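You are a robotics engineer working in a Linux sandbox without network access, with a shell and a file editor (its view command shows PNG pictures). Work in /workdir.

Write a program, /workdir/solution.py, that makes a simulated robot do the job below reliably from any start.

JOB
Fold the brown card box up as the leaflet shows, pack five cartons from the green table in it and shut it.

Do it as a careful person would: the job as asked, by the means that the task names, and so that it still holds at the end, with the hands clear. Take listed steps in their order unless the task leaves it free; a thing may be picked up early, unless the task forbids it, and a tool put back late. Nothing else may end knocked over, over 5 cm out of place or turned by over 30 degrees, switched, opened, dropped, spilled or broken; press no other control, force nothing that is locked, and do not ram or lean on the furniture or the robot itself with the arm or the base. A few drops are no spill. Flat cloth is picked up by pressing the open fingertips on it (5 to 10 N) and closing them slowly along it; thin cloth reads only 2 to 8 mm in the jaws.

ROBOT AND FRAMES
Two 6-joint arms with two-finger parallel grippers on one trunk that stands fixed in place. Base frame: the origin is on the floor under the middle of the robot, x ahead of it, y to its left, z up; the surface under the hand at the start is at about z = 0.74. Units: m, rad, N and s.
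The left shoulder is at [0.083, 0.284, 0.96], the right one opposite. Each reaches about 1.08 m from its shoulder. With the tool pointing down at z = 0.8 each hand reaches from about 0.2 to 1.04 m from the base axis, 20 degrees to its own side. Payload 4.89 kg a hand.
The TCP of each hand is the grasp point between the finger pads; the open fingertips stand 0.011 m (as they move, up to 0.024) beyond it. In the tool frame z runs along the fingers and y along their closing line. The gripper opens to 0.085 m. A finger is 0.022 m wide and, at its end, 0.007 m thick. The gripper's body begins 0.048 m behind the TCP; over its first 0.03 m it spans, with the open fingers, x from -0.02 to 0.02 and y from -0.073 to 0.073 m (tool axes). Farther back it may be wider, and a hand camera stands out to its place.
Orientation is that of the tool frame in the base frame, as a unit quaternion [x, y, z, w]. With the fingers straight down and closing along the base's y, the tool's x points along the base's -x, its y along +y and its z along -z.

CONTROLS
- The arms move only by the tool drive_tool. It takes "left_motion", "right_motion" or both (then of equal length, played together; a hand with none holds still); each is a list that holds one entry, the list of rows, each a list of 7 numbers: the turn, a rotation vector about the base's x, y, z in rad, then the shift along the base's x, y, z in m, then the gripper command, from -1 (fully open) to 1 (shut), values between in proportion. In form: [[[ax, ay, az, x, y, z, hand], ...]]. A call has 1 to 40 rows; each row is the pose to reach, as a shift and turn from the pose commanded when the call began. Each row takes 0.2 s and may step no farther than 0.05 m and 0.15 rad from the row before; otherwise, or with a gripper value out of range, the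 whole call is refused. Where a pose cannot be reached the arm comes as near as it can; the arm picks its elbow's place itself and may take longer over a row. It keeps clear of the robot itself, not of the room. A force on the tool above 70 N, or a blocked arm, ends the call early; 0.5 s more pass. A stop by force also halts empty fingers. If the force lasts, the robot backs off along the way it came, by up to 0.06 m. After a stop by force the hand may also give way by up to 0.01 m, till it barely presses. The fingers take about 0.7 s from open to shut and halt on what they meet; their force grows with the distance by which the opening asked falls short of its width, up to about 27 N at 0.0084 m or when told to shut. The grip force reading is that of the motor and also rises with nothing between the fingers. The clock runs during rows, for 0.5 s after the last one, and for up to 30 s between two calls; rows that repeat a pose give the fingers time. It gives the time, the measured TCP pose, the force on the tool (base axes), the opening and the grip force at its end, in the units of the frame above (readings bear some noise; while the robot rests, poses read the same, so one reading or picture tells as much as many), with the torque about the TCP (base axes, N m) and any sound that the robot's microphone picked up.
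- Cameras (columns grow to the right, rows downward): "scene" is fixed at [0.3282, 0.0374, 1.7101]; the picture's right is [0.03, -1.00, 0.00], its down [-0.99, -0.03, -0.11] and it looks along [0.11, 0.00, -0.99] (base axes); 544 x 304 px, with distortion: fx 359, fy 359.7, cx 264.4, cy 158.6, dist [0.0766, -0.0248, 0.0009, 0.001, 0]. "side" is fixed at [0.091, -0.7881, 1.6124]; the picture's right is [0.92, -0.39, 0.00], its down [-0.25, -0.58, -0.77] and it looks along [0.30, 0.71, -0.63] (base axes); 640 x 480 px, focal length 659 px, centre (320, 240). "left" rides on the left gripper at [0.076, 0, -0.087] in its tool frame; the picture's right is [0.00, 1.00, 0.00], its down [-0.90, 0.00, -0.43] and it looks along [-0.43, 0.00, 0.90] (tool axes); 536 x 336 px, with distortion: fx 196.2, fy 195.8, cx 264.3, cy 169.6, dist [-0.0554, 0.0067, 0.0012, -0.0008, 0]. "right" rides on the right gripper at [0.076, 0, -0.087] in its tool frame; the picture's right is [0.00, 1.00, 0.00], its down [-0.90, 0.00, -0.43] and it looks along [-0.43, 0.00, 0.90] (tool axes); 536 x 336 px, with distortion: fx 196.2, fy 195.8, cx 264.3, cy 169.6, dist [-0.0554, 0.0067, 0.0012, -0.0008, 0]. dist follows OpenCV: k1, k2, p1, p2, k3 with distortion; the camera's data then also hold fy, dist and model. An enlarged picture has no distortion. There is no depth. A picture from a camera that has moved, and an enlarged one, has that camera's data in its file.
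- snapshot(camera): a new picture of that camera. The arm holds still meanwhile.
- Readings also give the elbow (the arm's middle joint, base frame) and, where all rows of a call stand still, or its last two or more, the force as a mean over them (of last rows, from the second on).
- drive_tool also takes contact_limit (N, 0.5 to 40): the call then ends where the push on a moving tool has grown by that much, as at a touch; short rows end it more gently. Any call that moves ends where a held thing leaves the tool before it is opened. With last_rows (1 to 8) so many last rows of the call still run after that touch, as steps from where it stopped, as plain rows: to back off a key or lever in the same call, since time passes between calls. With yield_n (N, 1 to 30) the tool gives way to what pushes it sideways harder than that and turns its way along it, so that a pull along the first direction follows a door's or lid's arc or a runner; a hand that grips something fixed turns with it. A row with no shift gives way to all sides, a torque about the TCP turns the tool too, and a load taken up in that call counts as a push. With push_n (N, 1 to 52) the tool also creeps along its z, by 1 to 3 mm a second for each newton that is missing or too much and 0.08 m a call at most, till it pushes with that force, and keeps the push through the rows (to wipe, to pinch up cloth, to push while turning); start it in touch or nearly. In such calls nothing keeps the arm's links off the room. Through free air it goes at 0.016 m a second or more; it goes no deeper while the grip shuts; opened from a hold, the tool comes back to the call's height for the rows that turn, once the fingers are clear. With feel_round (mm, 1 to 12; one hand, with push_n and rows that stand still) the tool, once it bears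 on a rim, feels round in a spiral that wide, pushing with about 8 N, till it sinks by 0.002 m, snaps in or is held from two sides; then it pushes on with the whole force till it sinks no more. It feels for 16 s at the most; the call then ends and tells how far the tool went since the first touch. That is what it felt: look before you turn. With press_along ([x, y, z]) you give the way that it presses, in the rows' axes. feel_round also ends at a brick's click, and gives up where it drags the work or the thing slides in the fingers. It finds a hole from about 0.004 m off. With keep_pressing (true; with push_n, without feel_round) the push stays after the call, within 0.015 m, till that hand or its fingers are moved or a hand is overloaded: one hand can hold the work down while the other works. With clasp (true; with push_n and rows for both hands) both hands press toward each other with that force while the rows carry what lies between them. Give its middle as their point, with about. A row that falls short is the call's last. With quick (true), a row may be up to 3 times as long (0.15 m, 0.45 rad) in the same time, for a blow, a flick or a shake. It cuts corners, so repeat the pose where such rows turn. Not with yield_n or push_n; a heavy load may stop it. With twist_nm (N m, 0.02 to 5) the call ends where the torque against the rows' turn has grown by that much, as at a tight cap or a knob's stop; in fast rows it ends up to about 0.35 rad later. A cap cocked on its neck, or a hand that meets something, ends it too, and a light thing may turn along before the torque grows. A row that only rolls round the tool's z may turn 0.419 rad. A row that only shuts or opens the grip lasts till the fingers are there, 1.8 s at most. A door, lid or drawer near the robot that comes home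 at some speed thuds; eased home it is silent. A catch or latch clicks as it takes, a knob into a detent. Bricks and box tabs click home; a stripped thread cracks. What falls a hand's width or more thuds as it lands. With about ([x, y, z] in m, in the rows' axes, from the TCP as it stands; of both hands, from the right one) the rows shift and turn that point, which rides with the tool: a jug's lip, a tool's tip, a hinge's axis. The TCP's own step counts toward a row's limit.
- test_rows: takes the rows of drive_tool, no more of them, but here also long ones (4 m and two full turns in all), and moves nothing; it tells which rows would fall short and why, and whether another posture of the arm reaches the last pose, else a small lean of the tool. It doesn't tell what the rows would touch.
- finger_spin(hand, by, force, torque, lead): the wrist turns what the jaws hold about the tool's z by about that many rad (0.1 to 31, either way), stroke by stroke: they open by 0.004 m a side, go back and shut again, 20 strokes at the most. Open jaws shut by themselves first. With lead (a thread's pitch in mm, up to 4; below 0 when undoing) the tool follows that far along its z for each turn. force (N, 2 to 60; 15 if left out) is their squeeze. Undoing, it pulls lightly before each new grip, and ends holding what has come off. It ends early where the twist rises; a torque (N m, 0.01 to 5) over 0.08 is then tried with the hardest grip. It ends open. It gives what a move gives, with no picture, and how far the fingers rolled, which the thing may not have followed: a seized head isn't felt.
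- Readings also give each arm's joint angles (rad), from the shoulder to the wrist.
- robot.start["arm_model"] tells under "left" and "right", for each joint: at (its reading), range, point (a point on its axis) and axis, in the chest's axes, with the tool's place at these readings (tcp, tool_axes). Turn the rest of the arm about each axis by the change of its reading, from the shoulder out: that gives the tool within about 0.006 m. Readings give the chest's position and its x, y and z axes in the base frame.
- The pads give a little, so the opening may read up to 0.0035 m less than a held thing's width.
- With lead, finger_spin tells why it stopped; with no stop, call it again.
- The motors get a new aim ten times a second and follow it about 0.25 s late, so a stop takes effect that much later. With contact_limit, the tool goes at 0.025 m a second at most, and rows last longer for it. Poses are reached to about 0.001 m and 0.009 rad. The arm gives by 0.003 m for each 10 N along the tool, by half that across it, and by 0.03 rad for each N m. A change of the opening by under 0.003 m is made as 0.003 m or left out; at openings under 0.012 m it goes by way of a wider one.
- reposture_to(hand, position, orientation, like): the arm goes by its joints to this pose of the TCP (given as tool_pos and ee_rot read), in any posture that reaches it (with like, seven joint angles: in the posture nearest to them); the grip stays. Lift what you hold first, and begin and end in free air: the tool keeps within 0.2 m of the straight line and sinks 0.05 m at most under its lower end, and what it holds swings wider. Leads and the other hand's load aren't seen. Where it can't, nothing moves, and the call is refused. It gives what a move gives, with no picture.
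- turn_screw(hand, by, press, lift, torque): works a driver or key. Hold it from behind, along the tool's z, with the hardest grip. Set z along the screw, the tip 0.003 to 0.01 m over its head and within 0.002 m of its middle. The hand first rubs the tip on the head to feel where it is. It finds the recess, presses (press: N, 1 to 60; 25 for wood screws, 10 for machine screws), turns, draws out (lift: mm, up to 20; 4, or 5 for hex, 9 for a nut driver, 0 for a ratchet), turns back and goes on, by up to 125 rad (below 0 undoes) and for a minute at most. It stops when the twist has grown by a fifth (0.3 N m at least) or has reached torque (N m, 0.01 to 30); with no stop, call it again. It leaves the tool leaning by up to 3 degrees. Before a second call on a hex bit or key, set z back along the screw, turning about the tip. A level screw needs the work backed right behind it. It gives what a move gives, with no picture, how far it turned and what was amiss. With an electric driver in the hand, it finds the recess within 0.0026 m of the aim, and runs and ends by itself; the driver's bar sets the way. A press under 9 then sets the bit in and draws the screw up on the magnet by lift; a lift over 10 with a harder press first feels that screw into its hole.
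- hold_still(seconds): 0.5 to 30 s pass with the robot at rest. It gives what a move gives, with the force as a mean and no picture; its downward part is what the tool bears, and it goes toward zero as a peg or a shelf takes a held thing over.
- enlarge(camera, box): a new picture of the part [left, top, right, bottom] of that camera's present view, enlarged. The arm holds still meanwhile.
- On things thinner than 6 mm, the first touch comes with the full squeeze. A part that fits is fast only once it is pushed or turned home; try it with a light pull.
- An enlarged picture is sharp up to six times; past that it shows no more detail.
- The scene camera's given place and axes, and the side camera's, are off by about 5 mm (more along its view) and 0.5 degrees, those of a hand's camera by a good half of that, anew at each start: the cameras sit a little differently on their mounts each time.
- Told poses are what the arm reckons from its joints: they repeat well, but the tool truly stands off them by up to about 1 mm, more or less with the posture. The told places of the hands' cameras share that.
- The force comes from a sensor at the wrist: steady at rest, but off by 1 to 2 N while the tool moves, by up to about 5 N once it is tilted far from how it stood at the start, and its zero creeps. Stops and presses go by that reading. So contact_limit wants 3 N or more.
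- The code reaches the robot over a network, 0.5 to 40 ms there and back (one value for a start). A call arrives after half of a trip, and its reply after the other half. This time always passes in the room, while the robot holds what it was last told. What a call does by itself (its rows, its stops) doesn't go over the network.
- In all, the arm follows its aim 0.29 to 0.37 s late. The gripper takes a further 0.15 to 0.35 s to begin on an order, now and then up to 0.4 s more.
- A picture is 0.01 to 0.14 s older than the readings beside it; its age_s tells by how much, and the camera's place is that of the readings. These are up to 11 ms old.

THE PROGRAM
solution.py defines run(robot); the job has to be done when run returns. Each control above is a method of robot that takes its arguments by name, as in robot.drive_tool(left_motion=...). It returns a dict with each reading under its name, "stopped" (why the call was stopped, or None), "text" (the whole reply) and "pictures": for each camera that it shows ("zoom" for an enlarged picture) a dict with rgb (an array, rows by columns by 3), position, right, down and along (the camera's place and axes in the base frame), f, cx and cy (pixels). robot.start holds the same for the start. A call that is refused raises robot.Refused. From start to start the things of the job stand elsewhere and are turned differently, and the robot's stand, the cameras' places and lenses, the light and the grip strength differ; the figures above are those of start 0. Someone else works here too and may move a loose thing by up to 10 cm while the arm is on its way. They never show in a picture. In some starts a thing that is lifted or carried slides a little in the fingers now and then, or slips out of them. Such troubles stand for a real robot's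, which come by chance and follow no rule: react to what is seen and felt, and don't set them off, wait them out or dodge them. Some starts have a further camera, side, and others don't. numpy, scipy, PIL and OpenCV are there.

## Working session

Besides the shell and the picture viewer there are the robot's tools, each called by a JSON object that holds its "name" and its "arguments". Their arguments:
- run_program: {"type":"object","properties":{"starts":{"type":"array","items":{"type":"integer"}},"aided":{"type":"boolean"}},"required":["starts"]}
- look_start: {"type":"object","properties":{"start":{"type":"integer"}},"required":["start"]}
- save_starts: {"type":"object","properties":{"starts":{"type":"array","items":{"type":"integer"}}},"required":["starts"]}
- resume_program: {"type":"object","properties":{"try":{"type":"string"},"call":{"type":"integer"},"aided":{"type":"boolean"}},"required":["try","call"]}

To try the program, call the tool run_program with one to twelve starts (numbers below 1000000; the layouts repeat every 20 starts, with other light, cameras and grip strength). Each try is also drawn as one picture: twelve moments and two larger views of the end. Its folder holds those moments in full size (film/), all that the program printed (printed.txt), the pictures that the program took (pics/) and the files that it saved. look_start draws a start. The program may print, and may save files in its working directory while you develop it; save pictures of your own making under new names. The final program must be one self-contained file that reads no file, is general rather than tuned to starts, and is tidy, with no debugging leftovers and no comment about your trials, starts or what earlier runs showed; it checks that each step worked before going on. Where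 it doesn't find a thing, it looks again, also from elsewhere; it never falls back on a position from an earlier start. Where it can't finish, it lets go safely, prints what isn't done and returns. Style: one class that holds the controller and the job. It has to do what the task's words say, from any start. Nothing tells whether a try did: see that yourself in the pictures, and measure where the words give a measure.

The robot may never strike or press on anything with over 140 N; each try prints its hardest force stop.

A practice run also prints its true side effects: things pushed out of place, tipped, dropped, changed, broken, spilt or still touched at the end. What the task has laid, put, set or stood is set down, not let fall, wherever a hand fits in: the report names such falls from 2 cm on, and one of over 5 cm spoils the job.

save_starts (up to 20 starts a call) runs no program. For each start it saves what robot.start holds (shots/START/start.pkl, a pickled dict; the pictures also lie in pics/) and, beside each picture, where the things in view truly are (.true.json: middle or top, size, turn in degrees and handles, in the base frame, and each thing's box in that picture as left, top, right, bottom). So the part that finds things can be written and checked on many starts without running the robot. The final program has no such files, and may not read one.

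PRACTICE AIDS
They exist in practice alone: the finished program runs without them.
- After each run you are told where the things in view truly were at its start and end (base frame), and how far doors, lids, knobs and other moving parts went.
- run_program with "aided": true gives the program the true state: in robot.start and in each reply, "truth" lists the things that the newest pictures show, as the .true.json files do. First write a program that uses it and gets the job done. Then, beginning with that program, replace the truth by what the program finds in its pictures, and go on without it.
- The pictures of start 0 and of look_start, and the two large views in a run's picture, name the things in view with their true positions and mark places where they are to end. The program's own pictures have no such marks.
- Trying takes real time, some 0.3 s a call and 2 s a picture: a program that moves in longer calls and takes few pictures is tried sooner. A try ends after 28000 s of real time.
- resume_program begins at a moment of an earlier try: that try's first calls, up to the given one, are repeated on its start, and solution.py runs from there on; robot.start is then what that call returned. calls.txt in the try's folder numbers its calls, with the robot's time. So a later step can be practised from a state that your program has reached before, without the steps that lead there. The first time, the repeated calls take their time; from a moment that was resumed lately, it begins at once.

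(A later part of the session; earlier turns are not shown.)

{"name": "run_program", "arguments": {"starts": [11,12,17,7], "aided": true}}

```text
start 11: the program ran to its end; ended at 124 s after 49 calls; force stops 0; side effects: none; picture: runs/034_start11/film.png
truly, at the start (base frame, m): brown card box middle [0.565, -0.09, 0.741], turned -83.0 degrees; carton middle [0.623, -0.279, 0.751], turned -10.0 degrees; brown card box inside top [0.567, -0.09, 0.743], turned -83.0 degrees; carton middle [0.46, 0.182, 0.751], turned -34.0 degrees; carton middle [0.706, 0.191, 0.751], turned -34.0 degrees; carton middle [0.602, 0.129, 0.751], turned 33.0 degrees; carton middle [0.615, -0.392, 0.751], turned 26.0 degrees; brown card box left back ear middle [0.626, 0.037, 0.741], turned to 0.0 degrees (shut 90.0, open 0.0); brown card box left side middle [0.55, 0.028, 0.741], turned to 0.0 degrees (shut 90.0, open 0.0); brown card box right back ear middle [0.656, -0.199, 0.741], turned to 0.0 degrees (shut 90.0, open 0.0); brown card box left lid wing middle [0.702, 0.036, 0.741], turned to 0.0 degrees (shut 90.0, open 0.0); brown card box right side middle [0.58, -0.208, 0.741], turned to 0.0 degrees (shut 90.0, open 0.0); brown card box right lid wing middle [0.729, -0.178, 0.741], turned to 0.0 degrees (shut 90.0, open 0.0); brown card box left front ear middle [0.471, 0.018, 0.741], turned to -0.0 degrees (shut 90.0, open 0.0); brown card box right front ear middle [0.501, -0.218, 0.741], turned to -0.0 degrees (shut 90.0, open 0.0); brown card box back wall middle [0.642, -0.08, 0.741], turned to -0.0 degrees (shut 90.0, open 0.0)
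truly, at the end (base frame, m): brown card box middle [0.565, -0.091, 0.742], turned -82.0 degrees; carton middle [0.623, -0.279, 0.751], turned -10.0 degrees; brown card box inside top [0.567, -0.09, 0.743], turned -82.0 degrees; carton middle [0.46, 0.182, 0.751], turned -34.0 degrees; carton middle [0.706, 0.191, 0.751], turned -34.0 degrees; carton middle [0.602, 0.129, 0.751], turned 33.0 degrees; carton middle [0.615, -0.392, 0.751], turned 26.0 degrees; brown card box right front ear middle [0.503, -0.211, 0.761], turned to -16.6 degrees (shut 90.0, open 0.0); brown card box right side middle [0.579, -0.192, 0.763], turned to 74.4 degrees (shut 90.0, open 0.0); brown card box right back ear middle [0.655, -0.189, 0.761], turned to -18.6 degrees (shut 90.0, open 0.0); brown card box inner wall middle [0.438, -0.109, 0.742], turned to -0.0 degrees (shut 90.0, open 0.0); brown card box wall top middle [0.463, -0.105, 0.742], turned to -0.0 degrees (shut 90.0, open 0.0); brown card box front wall middle [0.488, -0.101, 0.742], turned to 0.1 degrees (shut 90.0, open 0.0); brown card box right lid wing middle [0.73, -0.176, 0.742], turned to 0.0 degrees (shut 90.0, open 0.0); brown card box back wall middle [0.641, -0.08, 0.742], turned to -0.0 degrees (shut 90.0, open 0.0); brown card box left front ear middle [0.473, 0.005, 0.764], turned to -22.0 degrees (shut 90.0, open 0.0)
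truly, parts that move: brown card box left back ear turns from 90 (shut) to 0 (open) degrees: 0 at the start, -44.3 to 0.1 on the way, -22 at the end; brown card box left side turns from 90 (shut) to 0 (open) degrees: 0 at the start, 0 to 150.5 on the way, 89.1 at the end; brown card box right back ear turns from 90 (shut) to 0 (open) degrees: 0 at the start, -42.7 to 0 on the way, -18.6 at the end; brown card box left lid wing turns from 90 (shut) to 0 (open) degrees: 0 at the start, 0 to 0 on the way, 0 at the end; brown card box right side turns from 90 (shut) to 0 (open) degrees: 0 at the start, 0 to 150.1 on the way, 74.4 at the end; brown card box right lid wing turns from 90 (shut) to 0 (open) degrees: 0 at the start, 0 to 0 on the way, 0 at the end; brown card box left front ear turns from 90 (shut) to 0 (open) degrees: -0 at the start, -44.4 to 0.1 on the way, -22 at the end; brown card box right front ear turns from 90 (shut) to 0 (open) degrees: -0 at the start, -42.8 to -0 on the way, -16.6 at the end

start 12: the program ran to its end; ended at 118 s after 48 calls; force stops 0; side effects: none; picture: runs/034_start12/film.png
truly, at the start (base frame, m): brown card box middle [0.423, -0.036, 0.741], turned -85.0 degrees; carton middle [0.632, 0.222, 0.751], turned -32.0 degrees; brown card box inside top [0.425, -0.035, 0.743], turned -85.0 degrees; carton middle [0.575, -0.212, 0.751], turned -28.0 degrees; carton middle [0.594, -0.29, 0.751], turned -5.0 degrees; carton middle [0.471, 0.338, 0.751], turned 3.0 degrees; carton middle [0.457, 0.196, 0.751], turned 0.0 degrees; brown card box right lid wing middle [0.584, -0.129, 0.741], turned to 0.0 degrees (shut 90.0, open 0.0); brown card box right back ear middle [0.511, -0.147, 0.741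], turned to 0.0 degrees (shut 90.0, open 0.0); brown card box right side middle [0.434, -0.154, 0.741], turned to 0.0 degrees (shut 90.0, open 0.0); brown card box lid middle [0.572, -0.022, 0.741], turned to -0.0 degrees (shut 90.0, open 0.0); brown card box lid flap middle [0.639, -0.016, 0.741], turned to -0.0 degrees (shut 90.0, open 0.0); brown card box back wall middle [0.5, -0.029, 0.741], turned to -0.0 degrees (shut 90.0, open 0.0); brown card box right front ear middle [0.355, -0.161, 0.741], turned to -0.0 degrees (shut 90.0, open 0.0); box leaflet middle [0.811, 0.05, 0.873], turned -96.0 degrees; brown card box left lid wing middle [0.565, 0.086, 0.741], turned to 0.0 degrees (shut 90.0, open 0.0)
truly, at the end (base frame, m): brown card box middle [0.423, -0.037, 0.742], turned -84.0 degrees; carton middle [0.632, 0.222, 0.751], turned -32.0 degrees; brown card box inside top [0.424, -0.037, 0.743], turned -84.0 degrees; carton middle [0.575, -0.212, 0.751], turned -28.0 degrees; carton middle [0.594, -0.29, 0.751], turned -5.0 degrees; carton middle [0.471, 0.338, 0.751], turned 3.0 degrees; carton middle [0.457, 0.196, 0.751], turned 0.0 degrees; brown card box right side middle [0.434, -0.138, 0.764], turned to 77.3 degrees (shut 90.0, open 0.0); brown card box right front ear middle [0.357, -0.156, 0.761], turned to -21.2 degrees (shut 90.0, open 0.0); brown card box right back ear middle [0.509, -0.14, 0.761], turned to -23.9 degrees (shut 90.0, open 0.0); brown card box right lid wing middle [0.585, -0.128, 0.742], turned to 0.0 degrees (shut 90.0, open 0.0); brown card box left back ear middle [0.485, 0.078, 0.764], turned to -25.3 degrees (shut 90.0, open 0.0); brown card box left side middle [0.412, 0.059, 0.764], turned to 89.9 degrees (shut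 90.0, open 0.0); brown card box left lid wing middle [0.562, 0.087, 0.742], turned to 0.0 degrees (shut 90.0, open 0.0); brown card box left front ear middle [0.334, 0.063, 0.764], turned to -25.3 degrees (shut 90.0, open 0.0); brown card box front wall middle [0.346, -0.046, 0.742], turned to 0.0 degrees (shut 90.0, open 0.0)
truly, parts that move: brown card box right lid wing turns from 90 (shut) to 0 (open) degrees: 0 at the start, 0 to 0 on the way, 0 at the end; brown card box right back ear turns from 90 (shut) to 0 (open) degrees: 0 at the start, -49.2 to 0 on the way, -23.9 at the end; brown card box right side turns from 90 (shut) to 0 (open) degrees: 0 at the start, 0 to 151.8 on the way, 77.3 at the end; brown card box lid turns from 90 (shut) to 0 (open) degrees: -0 at the start, -0 to -0 on the way, -0 at the end; brown card box lid flap turns from 90 (shut) to 0 (open) degrees: -0 at the start, -0 to -0 on the way, -0 at the end; brown card box back wall turns from 90 (shut) to 0 (open) degrees: -0 at the start, -0 to -0 on the way, -0 at the end; brown card box right front ear turns from 90 (shut) to 0 (open) degrees: -0 at the start, -49.3 to -0 on the way, -21.2 at the end; brown card box left lid wing turns from 90 (shut) to 0 (open) degrees: 0 at the start, 0 to 0 on the way, 0 at the end

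start 17: the program ran to its end; ended at 120 s after 49 calls; force stops 0; side effects: none; picture: runs/034_start17/film.png
truly, at the start (base frame, m): brown card box middle [0.599, 0.057, 0.741], turned 100.0 degrees; carton middle [0.558, 0.346, 0.751], turned 8.0 degrees; brown card box inside top [0.597, 0.057, 0.743], turned 100.0 degrees; carton middle [0.7, 0.358, 0.751], turned -3.0 degrees; carton middle [0.7, -0.227, 0.751], turned 6.0 degrees; carton middle [0.626, 0.251, 0.751], turned 9.0 degrees; carton middle [0.748, -0.151, 0.751], turned -27.0 degrees; brown card box left back ear middle [0.544, -0.073, 0.741], turned to 0.0 degrees (shut 90.0, open 0.0); brown card box left side middle [0.62, -0.06, 0.741], turned to 0.0 degrees (shut 90.0, open 0.0); brown card box left lid wing middle [0.468, -0.076, 0.741], turned to 0.0 degrees (shut 90.0, open 0.0); brown card box left front ear middle [0.698, -0.046, 0.741], turned to -0.0 degrees (shut 90.0, open 0.0); brown card box back wall middle [0.523, 0.044, 0.741], turned to -0.0 degrees (shut 90.0, open 0.0); brown card box right side middle [0.578, 0.175, 0.741], turned to 0.0 degrees (shut 90.0, open 0.0); brown card box lid middle [0.452, 0.031, 0.741], turned to -0.0 degrees (shut 90.0, open 0.0); brown card box right front ear middle [0.656, 0.188, 0.741], turned to -0.0 degrees (shut 90.0, open 0.0); brown card box front wall middle [0.675, 0.071, 0.741], turned to -0.0 degrees (shut 90.0, open 0.0)
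truly, at the end (base frame, m): brown card box middle [0.6, 0.057, 0.742], turned 100.0 degrees; carton middle [0.558, 0.346, 0.751], turned 8.0 degrees; brown card box inside top [0.598, 0.056, 0.743], turned 100.0 degrees; carton middle [0.7, 0.358, 0.751], turned -3.0 degrees; carton middle [0.7, -0.227, 0.751], turned 6.0 degrees; carton middle [0.626, 0.251, 0.751], turned 9.0 degrees; carton middle [0.748, -0.151, 0.751], turned -27.0 degrees; brown card box right back ear middle [0.507, 0.145, 0.764], turned to -13.1 degrees (shut 90.0, open 0.0); brown card box right lid wing middle [0.431, 0.136, 0.742], turned to 0.0 degrees (shut 90.0, open 0.0); brown card box right side middle [0.582, 0.153, 0.764], turned to 86.9 degrees (shut 90.0, open 0.0); brown card box right front ear middle [0.659, 0.173, 0.764], turned to -13.0 degrees (shut 90.0, open 0.0); brown card box left lid wing middle [0.47, -0.077, 0.742], turned to 0.0 degrees (shut 90.0, open 0.0); brown card box left back ear middle [0.545, -0.064, 0.761], turned to -13.1 degrees (shut 90.0, open 0.0); brown card box back wall middle [0.524, 0.043, 0.742], turned to -0.0 degrees (shut 90.0, open 0.0); brown card box lid middle [0.453, 0.03, 0.741], turned to 0.0 degrees (shut 90.0, open 0.0); brown card box left side middle [0.619, -0.045, 0.763], turned to 72.1 degrees (shut 90.0, open 0.0)
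truly, parts that move: brown card box left back ear turns from 90 (shut) to 0 (open) degrees: 0 at the start, -27.9 to 0 on the way, -13.1 at the end; brown card box left side turns from 90 (shut) to 0 (open) degrees: 0 at the start, 0 to 146.6 on the way, 72.1 at the end; brown card box left lid wing turns from 90 (shut) to 0 (open) degrees: 0 at the start, 0 to 0 on the way, 0 at the end; brown card box left front ear turns from 90 (shut) to 0 (open) degrees: -0 at the start, -27.9 to -0 on the way, -13 at the end; brown card box back wall turns from 90 (shut) to 0 (open) degrees: -0 at the start, -0 to -0 on the way, -0 at the end; brown card box right side turns from 90 (shut) to 0 (open) degrees: 0 at the start, 0 to 146.6 on the way, 86.9 at the end; brown card box lid turns from 90 (shut) to 0 (open) degrees: -0 at the start, -0 to -0 on the way, 0 at the end; brown card box right front ear turns from 90 (shut) to 0 (open) degrees: -0 at the start, -27.9 to 0.1 on the way, -13 at the end

start 7: the program ran to its end; ended at 100 s after 44 calls; force stops 1, the hardest at 70 N; side effects: none; picture: runs/034_start7/film.png
truly, at the start (base frame, m): brown card box middle [0.44, -0.005, 0.741], turned -73.0 degrees; carton middle [0.547, -0.316, 0.751], turned -30.0 degrees; brown card box inside top [0.442, -0.005, 0.743], turned -73.0 degrees; carton middle [0.503, -0.174, 0.751], turned 10.0 degrees; carton middle [0.522, 0.318, 0.751], turned -35.0 degrees; carton middle [0.585, 0.201, 0.751], turned -29.0 degrees; carton middle [0.404, 0.208, 0.751], turned -35.0 degrees; brown card box left lid wing middle [0.555, 0.142, 0.741], turned to 0.0 degrees (shut 90.0, open 0.0); brown card box right side middle [0.474, -0.119, 0.741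], turned to 0.0 degrees (shut 90.0, open 0.0); brown card box right back ear middle [0.548, -0.097, 0.741], turned to 0.0 degrees (shut 90.0, open 0.0); brown card box right front ear middle [0.398, -0.142, 0.741], turned to -0.0 degrees (shut 90.0, open 0.0); box leaflet middle [0.763, -0.119, 0.873], turned -101.0 degrees; brown card box left back ear middle [0.48, 0.131, 0.741], turned to 0.0 degrees (shut 90.0, open 0.0); brown card box lid flap middle [0.648, 0.057, 0.741], turned to -0.0 degrees (shut 90.0, open 0.0); brown card box right lid wing middle [0.617, -0.065, 0.741], turned to 0.0 degrees (shut 90.0, open 0.0); brown card box lid middle [0.583, 0.037, 0.741], turned to -0.0 degrees (shut 90.0, open 0.0)
truly, at the end (base frame, m): brown card box middle [0.442, -0.003, 0.742], turned -73.0 degrees; carton middle [0.547, -0.316, 0.751], turned -30.0 degrees; brown card box inside top [0.444, -0.002, 0.743], turned -73.0 degrees; carton middle [0.503, -0.174, 0.751], turned 10.0 degrees; carton middle [0.522, 0.318, 0.751], turned -35.0 degrees; carton middle [0.585, 0.201, 0.751], turned -29.0 degrees; carton middle [0.404, 0.208, 0.751], turned -35.0 degrees; brown card box right front ear middle [0.399, -0.136, 0.755], turned to -0.0 degrees (shut 90.0, open 0.0); brown card box left back ear middle [0.479, 0.123, 0.764], turned to -33.9 degrees (shut 90.0, open 0.0); brown card box left lid wing middle [0.556, 0.145, 0.742], turned to 0.0 degrees (shut 90.0, open 0.0); brown card box right side middle [0.476, -0.113, 0.755], turned to 35.4 degrees (shut 90.0, open 0.0); brown card box left side middle [0.414, 0.089, 0.764], turned to 92.2 degrees (shut 90.0, open 0.0); brown card box right back ear middle [0.549, -0.09, 0.754], turned to 0.0 degrees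 (shut 90.0, open 0.0); brown card box left front ear middle [0.338, 0.082, 0.765], turned to -33.8 degrees (shut 90.0, open 0.0); brown card box right lid wing middle [0.619, -0.062, 0.742], turned to 0.0 degrees (shut 90.0, open 0.0); brown card box wall top middle [0.343, -0.033, 0.742], turned to -0.0 degrees (shut 90.0, open 0.0)
truly, parts that move: brown card box left lid wing turns from 90 (shut) to 0 (open) degrees: 0 at the start, 0 to 0 on the way, 0 at the end; brown card box right side turns from 90 (shut) to 0 (open) degrees: 0 at the start, 0 to 75.2 on the way, 35.4 at the end; brown card box right back ear turns from 90 (shut) to 0 (open) degrees: 0 at the start, 0 to 0 on the way, 0 at the end; brown card box right front ear turns from 90 (shut) to 0 (open) degrees: -0 at the start, -0 to -0 on the way, -0 at the end; brown card box left back ear turns from 90 (shut) to 0 (open) degrees: 0 at the start, -62.2 to 0.1 on the way, -33.9 at the end; brown card box lid flap turns from 90 (shut) to 0 (open) degrees: -0 at the start, -0 to -0 on the way, -0 at the end; brown card box right lid wing turns from 90 (shut) to 0 (open) degrees: 0 at the start, 0 to 0 on the way, 0 at the end; brown card box lid turns from 90 (shut) to 0 (open) degrees: -0 at the start, -0 to -0 on the way, -0 at the end
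```

```bash
cd /workdir; for d in $(ls -d runs/* | tail -4); do echo $d; cat $(find $d -name log.txt) | cut -c1-200;  grep -A12 Traceback $d/printed.txt | tail -12; done
```

```text
runs/034_start11
#1 t=4 travel |l [450 380 176] F[-0.6 0.0 0.3] w0.0 |r [450 -380 176] F[0.1 0.2 0.4] w0.0
frame [565.1 -90.1] 7.15
#3 t=9 travel |l [-50 0 12] F[0.1 -1.3 -0.1] w0.0 |r [107 0 11] F[0.0 0.2 0.3] w85.3
#4 t=11 press |l [-50 0 3] e[-0.0 0.2 14.2] F[-4.1 -7.1 31.2] w0.0
#5 t=13 edge |l F[-4 -7 31] |r [98 -0 3] e[1.9 -0.2 1.9] F[6.4 0.1 4.0] w85.6
#6 t=14 edge+ |l F[-4 -7 31] |r [98 -0 3] e[3.6 -0.2 1.8] F[9.3 0.1 4.3] w85.6
#7 t=15 edge+ |l F[-5 -7 31] |r [98 -0 3] e[4.4 -0.2 1.7] F[12.4 0.6 4.0] w85.6
#8 t=17  |l F[-5 -7 31] |r [97 -0 8] e[4.1 -0.1 0.6] F[12.4 1.4 -0.3] w85.6
#9 t=20 lifted |l F[-5 -7 31] |r [94 -0 20] e[3.3 -0.2 1.1] F[10.1 2.1 0.4] w85.6
#10 t=23  |l F[-4 -5 31] |r [103 -0 7] F[-0.4 0.2 -0.3] w85.3
shift -2.7409792555169568
#11 t=25 edge2 |l F[-5 -5 31] |r [97 0 4] e[4.0 -0.0 0.9] F[12.6 1.6 0.9] w85.6
#12 t=28 lift2 |l F[-5 -5 31] |r [92 -0 22] e[2.3 -0.1 0.6] F[7.4 1.9 -0.4] w85.6
#13 t=31 lift3 |l F[-5 -4 31] |r [81 -0 34] e[1.6 -0.1 1.9] F[6.1 0.6 2.6] w85.6
#14 t=34 over |l F[-5 -4 31] |r [79 -1 24] F[3.3 1.1 0.9] w55.6
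     ('[-0 -0 1]', -83.0, 0) rs=75
#16 t=36  |l F[-4 -4 31] |r [99 0 61] F[0.0 0.4 -0.7] w55.1
#17 t=39  |l F[-3 -3 31] |r [148 1 10] e[5.1 0.4 2.4] F[14.7 -2.6 7.9] w0.0
#18 t=44 crease |l F[-8 -3 31] |r [70 1 21] e[3.8 0.5 4.5] F[11.0 -1.6 10.1] w0.0
     ('[-2 1 1]', -83.0, 0) rbe=-24 rfe=-24 rs=146
#21 t=57 back |l F[-8 -3 31] |r [115 0 53] F[-0.4 0.6 -0.5] w0.0
     ('[-2 1 1]', -83.0, 0) rbe=-21 rfe=-21 rs=89
#23 t=59  |l [-50 -0 10] F[0.1 -0.5 0.2] w0.0
#24 t=64 travel |l [-481 -56 177] F[0.6 -0.5 -0.7] w0.0 |r [274 -151 176] F[0.0 0.4 -0.4] w0.0
frame [565.7 -89.0] 7.37
     ('[0 0 2]', -83.0, 0) rbe=-21 rfe=-21 rs=89
#27 t=69 travel |l [-106 0 12] F[0.3 0.1 0.1] w85.3 |r [51 -0 12] F[0.3 1.2 1.0] w0.0
#28 t=71 press |r [51 1 4] e[0.6 0.4 15.1] F[-0.3 -8.4 38.4] w0.0
#29 t=73 edge |l [-97 0 3] e[-1.3 0.1 2.0] F[-3.8 -0.7 3.9] w85.3 |r F[-0 -8 38]
#30 t=74 edge+ |l [-97 0 3] e[-3.6 0.3 1.8] F[-10.8 -1.8 4.5] w85.6 |r F[1 -8 38]
#31 t=76  |l [-97 0 7] e[-3.2 0.3 -0.1] F[-8.6 2.4 -0.4] w85.6 |r F[2 -8 38]
#32 t=80 lifted |l [-93 0 19] e[-2.8 0.3 0.5] F[-7.9 2.5 -0.7] w85.6 |r F[2 -7 38]
#33 t=83  |l [-103 -0 6] F[0.3 -1.4 -0.1] w85.3 |r F[2 -7 38]
shift -2.7010329876677903
#34 t=85 edge2 |l [-96 1 4] e[-2.8 0.5 0.9] F[-8.8 -0.2 1.3] w85.6 |r F[3 -7 38]
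#35 t=88 lift2 |l [-92 1 20] e[-1.6 0.5 -1.0] F[-5.1 1.9 -1.3] w85.3 |r F[3 -7 38]
#36 t=91 lift3 |l [-81 0 34] e[-1.9 0.3 1.3] F[-7.6 0.1 3.3] w85.6 |r F[3 -6 37]
#37 t=94 over |l [-79 0 24] F[-3.3 -0.2 1.3] w55.9 |r F[3 -6 38]
     ('[2 -1 1]', -82.0, 0) ls=73 rbe=-19 rfe=-17 rs=75
#39 t=96  |l [-98 0 61] F[-0.2 -0.1 -0.5] w55.1 |r F[3 -6 37]
#40 t=99  |l [-143 0 8] F[-0.2 -0.4 0.6] w0.0 |r F[3 -5 38]
#41 t=104 crease |l [-70 1 21] e[-3.2 0.4 4.4] F[-11.5 -2.5 10.3] w0.0 |r F[3 -4 38]
     ('[2 0 1]', -82.0, 0) lbe=-25 lfe=-25 ls=146 rbe=-19 rfe=-17 rs=74
#44 t=117 back |l [-114 0 53] F[0.7 -0.4 0.6] w0.0 |r F[4 -4 38]
     ('[2 0 1]', -82.0, 0) lbe=-22 lfe=-22 ls=89 rbe=-18 rfe=-16 rs=74
#46 t=118  |r [50 -0 10] F[0.7 0.9 -1.3] w0.0
#47 t=124 travel |l [-480 -54 176] F[0.4 0.0 0.3] w0.0 |r [274 -152 177] F[-0.1 0.7 -0.2] w0.0
frame [565.1 -90.5] 7.97
     ('[0 -0 2]', -82.0, 0) lfe=-22 rbe=-19 rfe=-17 rs=74
runs/034_start12
#1 t=4 travel |l [450 380 177] F[-0.4 -0.1 0.2] w0.0 |r [450 -380 176] F[0.1 -0.3 -0.2] w0.0
frame [423.1 -35.8] 5.25
#3 t=8 travel |l [-49 0 11] F[0.4 0.5 1.0] w0.0 |r [106 0 11] F[0.1 0.2 0.2] w85.3
#4 t=10 press |l [-50 0 3] e[0.1 0.4 14.3] F[-4.4 -7.3 39.7] w0.0
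#5 t=12 edge |l F[-4 -7 39] |r [99 -0 3] e[2.4 -0.1 1.6] F[8.1 -1.9 4.5] w85.7
#6 t=13 edge+ |l F[-5 -7 39] |r [98 -0 3] e[3.7 -0.1 1.5] F[11.8 -2.4 4.9] w85.7
#7 t=16  |l F[-5 -6 40] |r [98 -0 7] e[3.3 -0.2 0.0] F[12.0 -0.3 -0.1] w85.7
#8 t=19 lifted |l F[-5 -6 39] |r [95 -0 19] e[3.0 -0.1 -0.0] F[9.7 0.6 0.2] w85.7
#9 t=22  |l F[-4 -6 39] |r [105 -0 6] F[0.2 0.1 0.1] w85.3
shift -1.4235214136568715
#10 t=24 edge2 |l F[-5 -6 39] |r [98 -0 3] e[3.2 -0.0 0.3] F[11.2 -1.6 2.1] w85.7
#11 t=26 lift2 |l F[-5 -6 39] |r [93 -0 21] e[1.6 -0.0 -0.2] F[5.8 1.0 -1.1] w85.3
#12 t=29 lift3 |l F[-5 -6 39] |r [83 -0 34] e[2.4 -0.2 1.7] F[7.2 0.7 2.7] w85.7
#13 t=32 over |l F[-4 -5 39] |r [81 -1 25] F[2.8 0.8 1.7] w55.8
     ('[0 1 1]', -85.0, 0) rs=74
#15 t=34  |l F[-4 -5 39] |r [99 -0 61] F[1.1 -0.9 0.3] w55.1
#16 t=37  |l F[-4 -5 39] |r [144 -1 8] F[0.9 0.1 0.3] w0.0
#17 t=42 crease |l F[-4 -4 39] |r [71 0 21] e[3.1 0.0 4.2] F[12.6 -2.2 11.0] w0.0
     ('[0 1 1]', -85.0, 0) rbe=-27 rfe=-27 rs=147
#20 t=55 back |l F[-4 -4 39] |r [115 -0 54] F[0.5 0.2 0.1] w0.0
     ('[0 1 1]', -85.0, 0) rbe=-25 rfe=-25 rs=90
#22 t=57  |l [-50 -0 10] F[0.9 -0.3 0.7] w0.0
#23 t=61 travel |l [-412 65 176] F[0.2 -0.4 0.4] w0.0 |r [345 -4 177] F[-0.7 -0.5 -0.7] w0.0
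frame [423.9 -35.0] 5.22
     ('[-0 0 2]', -85.0, 0) rbe=-25 rfe=-25 rs=90
#26 t=65 travel |l [-106 0 10] F[0.8 -0.3 0.7] w84.7 |r [50 -0 12] F[1.1 1.1 0.6] w0.0
#27 t=67 press |r [50 1 3] e[-0.3 1.2 14.7] F[1.0 -4.3 39.2] w0.0
#28 t=69 edge |l [-98 0 3] e[-1.4 0.2 1.8] F[-5.3 -0.8 6.3] w85.7 |r F[1 -4 39]
#29 t=70 edge+ |l [-97 0 3] e[-3.0 0.3 1.7] F[-9.7 1.6 6.8] w85.7 |r F[1 -4 39]
#30 t=73  |l [-97 0 7] e[-2.9 0.2 -0.6] F[-8.1 0.4 0.1] w85.7 |r F[2 -4 39]
#31 t=76 lifted |l [-94 0 18] e[-2.8 0.4 -0.5] F[-7.7 1.0 -0.3] w85.7 |r F[2 -4 39]
#32 t=79  |l [-104 -1 6] F[0.5 -0.4 0.5] w84.7 |r F[2 -4 39]
shift -1.941726197101245
#33 t=81 edge2 |l [-97 -0 3] e[-2.7 -0.5 0.5] F[-9.3 0.1 3.5] w85.3 |r F[3 -4 39]
#34 t=84 lift2 |l [-92 -0 20] e[-1.3 -0.3 -0.7] F[-5.0 1.0 -1.4] w85.3 |r F[3 -4 39]
#35 t=86 lift3 |l [-81 -0 33] e[-1.5 -0.4 0.9] F[-6.4 -0.4 3.6] w85.7 |r F[3 -3 39]
#36 t=89 over |l [-80 -1 24] F[-2.3 0.2 1.3] w55.8 |r F[3 -4 39]
     ('[2 -1 1]', -84.0, 0) ls=74 rbe=-24 rfe=-22 rs=77
#38 t=91  |l [-99 -1 61] F[-0.2 0.1 0.3] w55.1 |r F[3 -3 39]
#39 t=94  |l [-144 -1 8] F[0.0 -0.8 0.6] w0.0 |r F[3 -4 39]
#40 t=99 crease |l [-70 -0 21] e[-2.8 -0.2 4.0] F[-12.4 -0.4 11.7] w0.0 |r F[4 -3 39]
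     ('[2 -1 1]', -84.0, 0) lbe=-27 lfe=-27 ls=147 rbe=-24 rfe=-22 rs=77
#43 t=112 back |l [-115 -1 53] F[0.6 -0.1 0.1] w0.0 |r F[4 -3 39]
     ('[2 -1 1]', -84.0, 0) lbe=-25 lfe=-25 ls=90 rbe=-24 rfe=-21 rs=77
#45 t=114  |r [50 -0 10] F[0.8 -0.6 -0.1] w0.0
#46 t=118 travel |l [-411 64 176] F[-0.0 -0.1 0.6] w0.0 |r [346 -6 176] F[-0.4 0.4 0.6] w0.0
frame [422.7 -37.1] 6.17
     ('[-0 0 2]', -84.0, 0) lbe=-25 lfe=-25 ls=90 rbe=-24 rfe=-21 rs=77
runs/034_start17
#1 t=4 travel |l [450 379 176] F[0.2 0.8 0.9] w0.0 |r [450 -380 176] F[-0.2 0.4 -0.1] w0.0
frame [598.9 57.1] 190.13
#3 t=8 travel |l [-49 -0 12] F[-0.5 -0.9 -0.4] w0.0 |r [106 0 11] F[-0.3 -0.4 0.4] w85.3
#4 t=10 press |l [-50 -0 3] e[0.3 -0.1 14.4] F[-3.2 7.7 33.9] w0.0
#5 t=12 edge |l F[-3 7 34] |r [99 0 3] e[3.1 0.4 1.8] F[8.3 -1.4 3.8] w85.6
#6 t=13 edge+ |l F[-4 7 34] |r [99 0 3] e[4.0 0.3 1.7] F[11.2 -1.5 3.9] w85.6
#7 t=15  |l F[-4 7 34] |r [98 1 7] e[3.5 0.5 0.1] F[11.2 -2.0 -0.4] w85.6
#8 t=18 lifted |l F[-4 7 34] |r [95 0 20] e[2.9 0.5 0.7] F[8.6 -1.8 0.0] w85.6
#9 t=21  |l F[-4 7 34] |r [105 1 7] F[-0.2 -0.2 0.0] w85.3
shift -1.129919900641303
#10 t=23 edge2 |l F[-4 6 34] |r [98 0 3] e[3.2 0.5 0.7] F[8.4 0.8 1.4] w85.6
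#11 t=26 lift2 |l F[-4 6 34] |r [93 1 21] e[1.6 0.6 0.1] F[5.1 -2.0 -1.2] w85.3
#12 t=28 lift3 |l F[-3 5 34] |r [83 1 34] e[2.6 0.6 1.3] F[5.9 0.9 2.9] w85.6
#13 t=31 over |l F[-3 5 34] |r [82 1 24] e[1.6 0.7 0.8] F[2.4 -0.7 0.8] w55.9
     ('[-1 -0 1]', 100.0, 0) ls=73
#15 t=34  |l F[-3 5 34] |r [100 0 60] F[-0.4 0.1 -0.1] w55.1
#16 t=37  |l F[-3 4 34] |r [149 0 10] e[4.4 0.3 2.0] F[12.2 2.6 6.5] w0.0
#17 t=42 crease |l F[-10 3 33] |r [71 -0 21] e[2.6 -0.1 4.2] F[8.9 3.2 10.4] w0.0
     ('[-4 -1 1]', 100.0, 0) lbe=-19 lfe=-19 ls=144
#20 t=55 back |l F[-9 3 33] |r [116 -0 53] F[-0.6 -0.1 0.0] w0.0
     ('[-4 -2 1]', 101.0, 0) lbe=-13 lfe=-13 ls=87
#22 t=56  |l [-49 0 10] F[-0.3 -0.1 -0.6] w0.0
#23 t=61 travel |l [-344 90 176] F[-0.6 -0.0 -0.5] w0.0 |r [404 224 176] F[0.1 -0.4 -0.2] w0.0
frame [598.8 59.3] 190.62
     ('[0 -0 2]', 101.0, 0) lbe=-13
#26 t=66 travel |l [-105 0 11] F[-0.4 0.2 0.4] w84.8 |r [50 0 12] F[0.0 -0.7 0.7] w0.0
#27 t=68 press |r [51 -0 3] e[0.8 -0.0 14.1] F[1.8 8.6 32.7] w0.0
#28 t=70 edge |l [-98 0 3] e[-2.3 0.3 1.6] F[-6.6 0.4 4.0] w85.6 |r F[2 8 32]
#29 t=71 edge+ |l [-98 0 3] e[-4.1 0.2 1.4] F[-10.3 0.5 4.8] w85.6 |r F[2 8 32]
#30 t=72 edge+ |l [-98 0 3] e[-4.6 0.1 1.3] F[-13.2 0.3 3.3] w85.6 |r F[3 8 32]
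#31 t=74  |l [-97 0 6] e[-4.0 0.3 -0.8] F[-13.1 -0.6 0.6] w85.6 |r F[3 8 32]
#32 t=77 lifted |l [-94 0 19] e[-3.7 0.1 -0.2] F[-11.3 -0.8 0.4] w85.6 |r F[4 7 32]
#33 t=80  |l [-103 0 6] F[0.1 0.4 -0.6] w84.8 |r F[4 6 32]
shift -2.7170603058075025
#34 t=82 edge2 |l [-97 0 3] e[-3.7 0.3 0.4] F[-11.6 -1.0 1.8] w85.6 |r F[4 5 32]
#35 t=84 lift2 |l [-92 1 21] e[-2.1 0.5 -0.4] F[-8.2 -0.6 -0.2] w85.6 |r F[4 6 32]
#36 t=87 lift3 |l [-81 0 33] e[-2.0 0.3 0.8] F[-6.9 -0.5 3.0] w85.6 |r F[4 5 32]
#37 t=90 over |l [-79 1 24] F[-2.7 -0.4 1.5] w55.9 |r F[4 5 32]
     ('[1 -1 1]', 101.0, 0) lbe=-13 lfe=-13 ls=72 rs=75
#39 t=92  |l [-98 0 60] F[-0.1 -0.1 0.0] w55.1 |r F[4 5 32]
#40 t=95  |l [-149 -0 9] e[-5.6 -0.2 1.0] F[-18.5 2.1 6.8] w0.0 |r F[4 4 32]
#41 t=100 crease |l [-69 -0 20] e[-2.1 -0.0 3.5] F[-11.0 2.2 9.9] w0.0 |r F[12 3 32]
     ('[7 -2 1]', 100.0, 0) lbe=-13 lfe=-13 ls=72 rbe=-19 rfe=-19 rs=144
#44 t=113 back |l [-114 0 53] F[-0.0 0.1 -0.5] w0.0 |r F[11 3 32]
     ('[6 -2 1]', 100.0, 0) lbe=-13 lfe=-13 ls=72 rbe=-13 rfe=-13 rs=87
#46 t=115  |r [51 0 10] F[-0.1 -0.8 0.1] w0.0
#47 t=120 travel |l [-342 87 176] F[-0.7 -0.4 0.1] w0.0 |r [405 228 176] F[-0.1 -0.2 -0.6] w0.0
frame [600.0 56.7] 190.33
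     ('[-0 -0 2]', 100.0, 0) lbe=-13 ls=72 rbe=-13 rfe=-13 rs=87
runs/034_start7
#1 t=4 travel |l [450 380 176] F[-0.5 -0.5 0.2] w0.0 |r [450 -380 176] F[0.0 -0.3 0.9] w0.0
frame [440.3 -5.4] 16.71
#3 t=8 travel |l [-50 -1 12] F[1.3 -0.7 -0.2] w0.0 |r [106 -0 11] F[0.3 0.5 0.4] w85.2
#4 t=10 press |l [-50 -0 3] e[0.0 -0.3 14.3] F[-4.6 -6.7 36.2] w0.0
#5 t=12 edge |l F[-4 -6 36] |r [99 -0 3] e[2.6 -0.4 1.4] F[7.3 -1.8 5.0] w85.6
#6 t=13 edge+ |l F[-5 -6 36] |r [99 -0 3] e[4.0 -0.4 1.4] F[13.4 -0.3 2.9] w85.6
#7 t=15  |l F[-5 -6 36] |r [98 -0 7] e[4.0 -0.1 -0.5] F[13.8 0.9 0.1] w85.6
#8 t=18 lifted |l F[-5 -6 36] |r [95 -0 20] e[3.2 -0.3 0.7] F[9.2 1.2 0.4] w85.6
#9 t=21  |l F[-4 -6 36] |r [104 -0 7] F[0.1 -0.0 0.6] w85.2
shift -1.6566823178741217
#10 t=23 edge2 |l F[-5 -6 36] |r [98 -0 3] e[3.7 -0.3 0.5] F[11.4 0.5 2.3] w85.6
#11 t=26 lift2 |l F[-5 -6 36] |r [93 -0 21] e[2.2 -0.2 -0.5] F[6.5 0.8 -0.2] w85.6
#12 t=29 lift3 |l F[-5 -5 36] |r [82 -0 33] e[1.4 -0.4 0.8] F[5.7 -0.1 2.3] w85.6
#13 t=31 over |l F[-5 -5 36] |r [80 -1 24] F[2.8 0.2 0.3] w56.0
     ('[-0 1 1]', -73.0, 0) rs=75
#15 t=33  |l F[-5 -5 36] |r [99 -1 60] F[0.1 0.5 0.0] w55.2
#16 t=36  |l F[-5 -5 36] |r [149 -1 11] e[5.0 -0.6 2.9] F[15.4 -4.9 8.1] w0.0
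#17 t=37 crease |l F[2 0 3] |r [147 0 11] F[0.2 -0.4 0.7] w0.0 STOP stopped in row 2 (left hand): the force on the tool passed its limit at 70 N (the readings are from after the stop); the commanded p
failed stopped
#18 t=41 travel |l [-366 120 174] e[0.0 -0.3 -2.0] F[0.5 0.0 -0.7] w0.0 |r [362 -99 177] e[0.3 -0.1 1.3] F[0.0 -0.3 -0.4] w0.0
frame [441.2 -2.2] 16.91
     ('[-0 -0 2]', -73.0, 0) rs=35
#21 t=46 travel |l [-107 -0 8] e[-0.5 -0.4 -2.9] F[0.7 -0.0 0.0] w85.2 |r [50 0 12] F[-0.3 0.7 0.4] w0.0
#22 t=48 press |r [50 0 3] e[0.2 0.4 14.1] F[1.0 -7.8 35.4] w0.0
#23 t=50 edge |l [-98 -1 3] e[-2.2 -0.6 1.1] F[-6.9 -0.3 11.1] w85.6 |r F[1 -7 35]
#24 t=51 edge+ |l [-98 -0 2] e[-2.9 -0.5 1.0] F[-8.8 0.4 11.8] w85.6 |r F[1 -7 35]
#25 t=52 edge+ |l [-98 -0 2] e[-3.7 -0.5 0.9] F[-11.5 0.0 12.0] w85.6 |r F[1 -7 35]
#26 t=54  |l [-97 -0 4] e[-3.7 -0.4 -3.6] F[-10.2 1.8 -0.6] w85.6 |r F[2 -7 35]
#27 t=57 lifted |l [-95 -0 16] e[-3.9 -0.3 -3.2] F[-10.6 1.1 -0.7] w85.6 |r F[2 -6 35]
#28 t=60  |l [-103 -0 4] e[0.2 -0.1 -1.9] F[1.1 -0.3 -1.0] w85.2 |r F[2 -6 35]
shift -2.505356621707853
#29 t=62 edge2 |l [-97 -1 3] e[-3.5 -0.5 0.1] F[-10.7 -0.3 8.9] w85.6 |r F[2 -5 35]
#30 t=64 lift2 |l [-94 -1 18] e[-3.6 -0.5 -3.7] F[-10.8 1.1 -0.5] w85.6 |r F[3 -5 35]
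#31 t=67 lift3 |l [-84 -0 33] e[-4.6 -0.2 0.2] F[-14.4 -0.9 9.1] w85.6 |r F[3 -5 35]
#32 t=72 over |l [-79 -0 21] e[-0.8 -0.4 -2.4] F[-2.3 -0.1 0.5] w56.0 |r F[5 -4 35]
     ('[1 1 1]', -73.0, 0) ls=72 rs=35
#34 t=74  |l [-99 -0 58] e[-0.3 -0.4 -2.3] F[0.1 -0.6 -1.0] w55.2 |r F[4 -4 35]
#35 t=77  |l [-143 -0 5] e[-0.3 -0.2 -2.7] F[0.5 0.2 0.2] w0.0 |r F[4 -4 35]
#36 t=82 crease |l [-71 0 19] e[-4.2 0.3 2.0] F[-15.5 -0.1 12.7] w0.0 |r F[5 -4 34]
     ('[1 1 1]', -73.0, 0) lbe=-31 lfe=-31 ls=148 rs=35
#39 t=95 back |l [-115 -0 51] e[-0.5 -0.4 -2.1] F[1.1 0.1 -0.5] w0.0 |r F[4 -3 34]
     ('[1 1 1]', -73.0, 0) lbe=-34 lfe=-34 ls=92 rs=35
#41 t=97  |r [50 -0 11] F[-0.2 0.4 0.1] w0.0
#42 t=100 travel |l [-363 120 173] e[-0.2 -0.0 -2.8] F[0.2 -0.3 -0.2] w0.0 |r [364 -102 177] F[-0.6 -0.2 -0.2] w0.0
frame [442.1 -2.9] 16.95
     ('[0 -0 2]', -73.0, 0) lbe=-34 lfe=-34 ls=92 rs=35
```

```bash
cd /workdir
grep -o 'stopped in row 2.*' -r runs/034_start7/*.txt | head -2 | cut -c1-600; ls runs/034_start7 runs/034_start7/pics | head -30; python3 - <<'E'
import cv2,numpy as np,pickle
ims=[]
for n in (0,1,5,9,13,19):
    s=pickle.load(open(f'shots/{n}/start.pkl','rb'))
    ims.append(np.vstack([s['pictures'][k]['rgb'][...,::-1] for k in ('left','right')]))
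cv2.imwrite('m1.png',np.vstack([np.hstack(ims[:3]),np.hstack(ims[3:])]))
E
```

```text
runs/034_start7/log.txt:stopped in row 2 (left hand): the force on the tool passed its limit at 70 N (the readings are from after the stop); the commanded pose is now the mea
runs/034_start7:
calls.txt
film
film.png
log.txt
pics
printed.txt
solution.py

runs/034_start7/pics:
000_left.json
000_left.png
000_right.json
000_right.png
000_scene.json
000_scene.png
000_side.json
000_side.png
002_scene.json
002_scene.png
018_zoom.json
018_zoom.png
024_scene.json
024_scene.png
025_zoom.json
025_zoom.png
043_zoom.json
043_zoom.png
048_zoom.json
048_zoom.png
```

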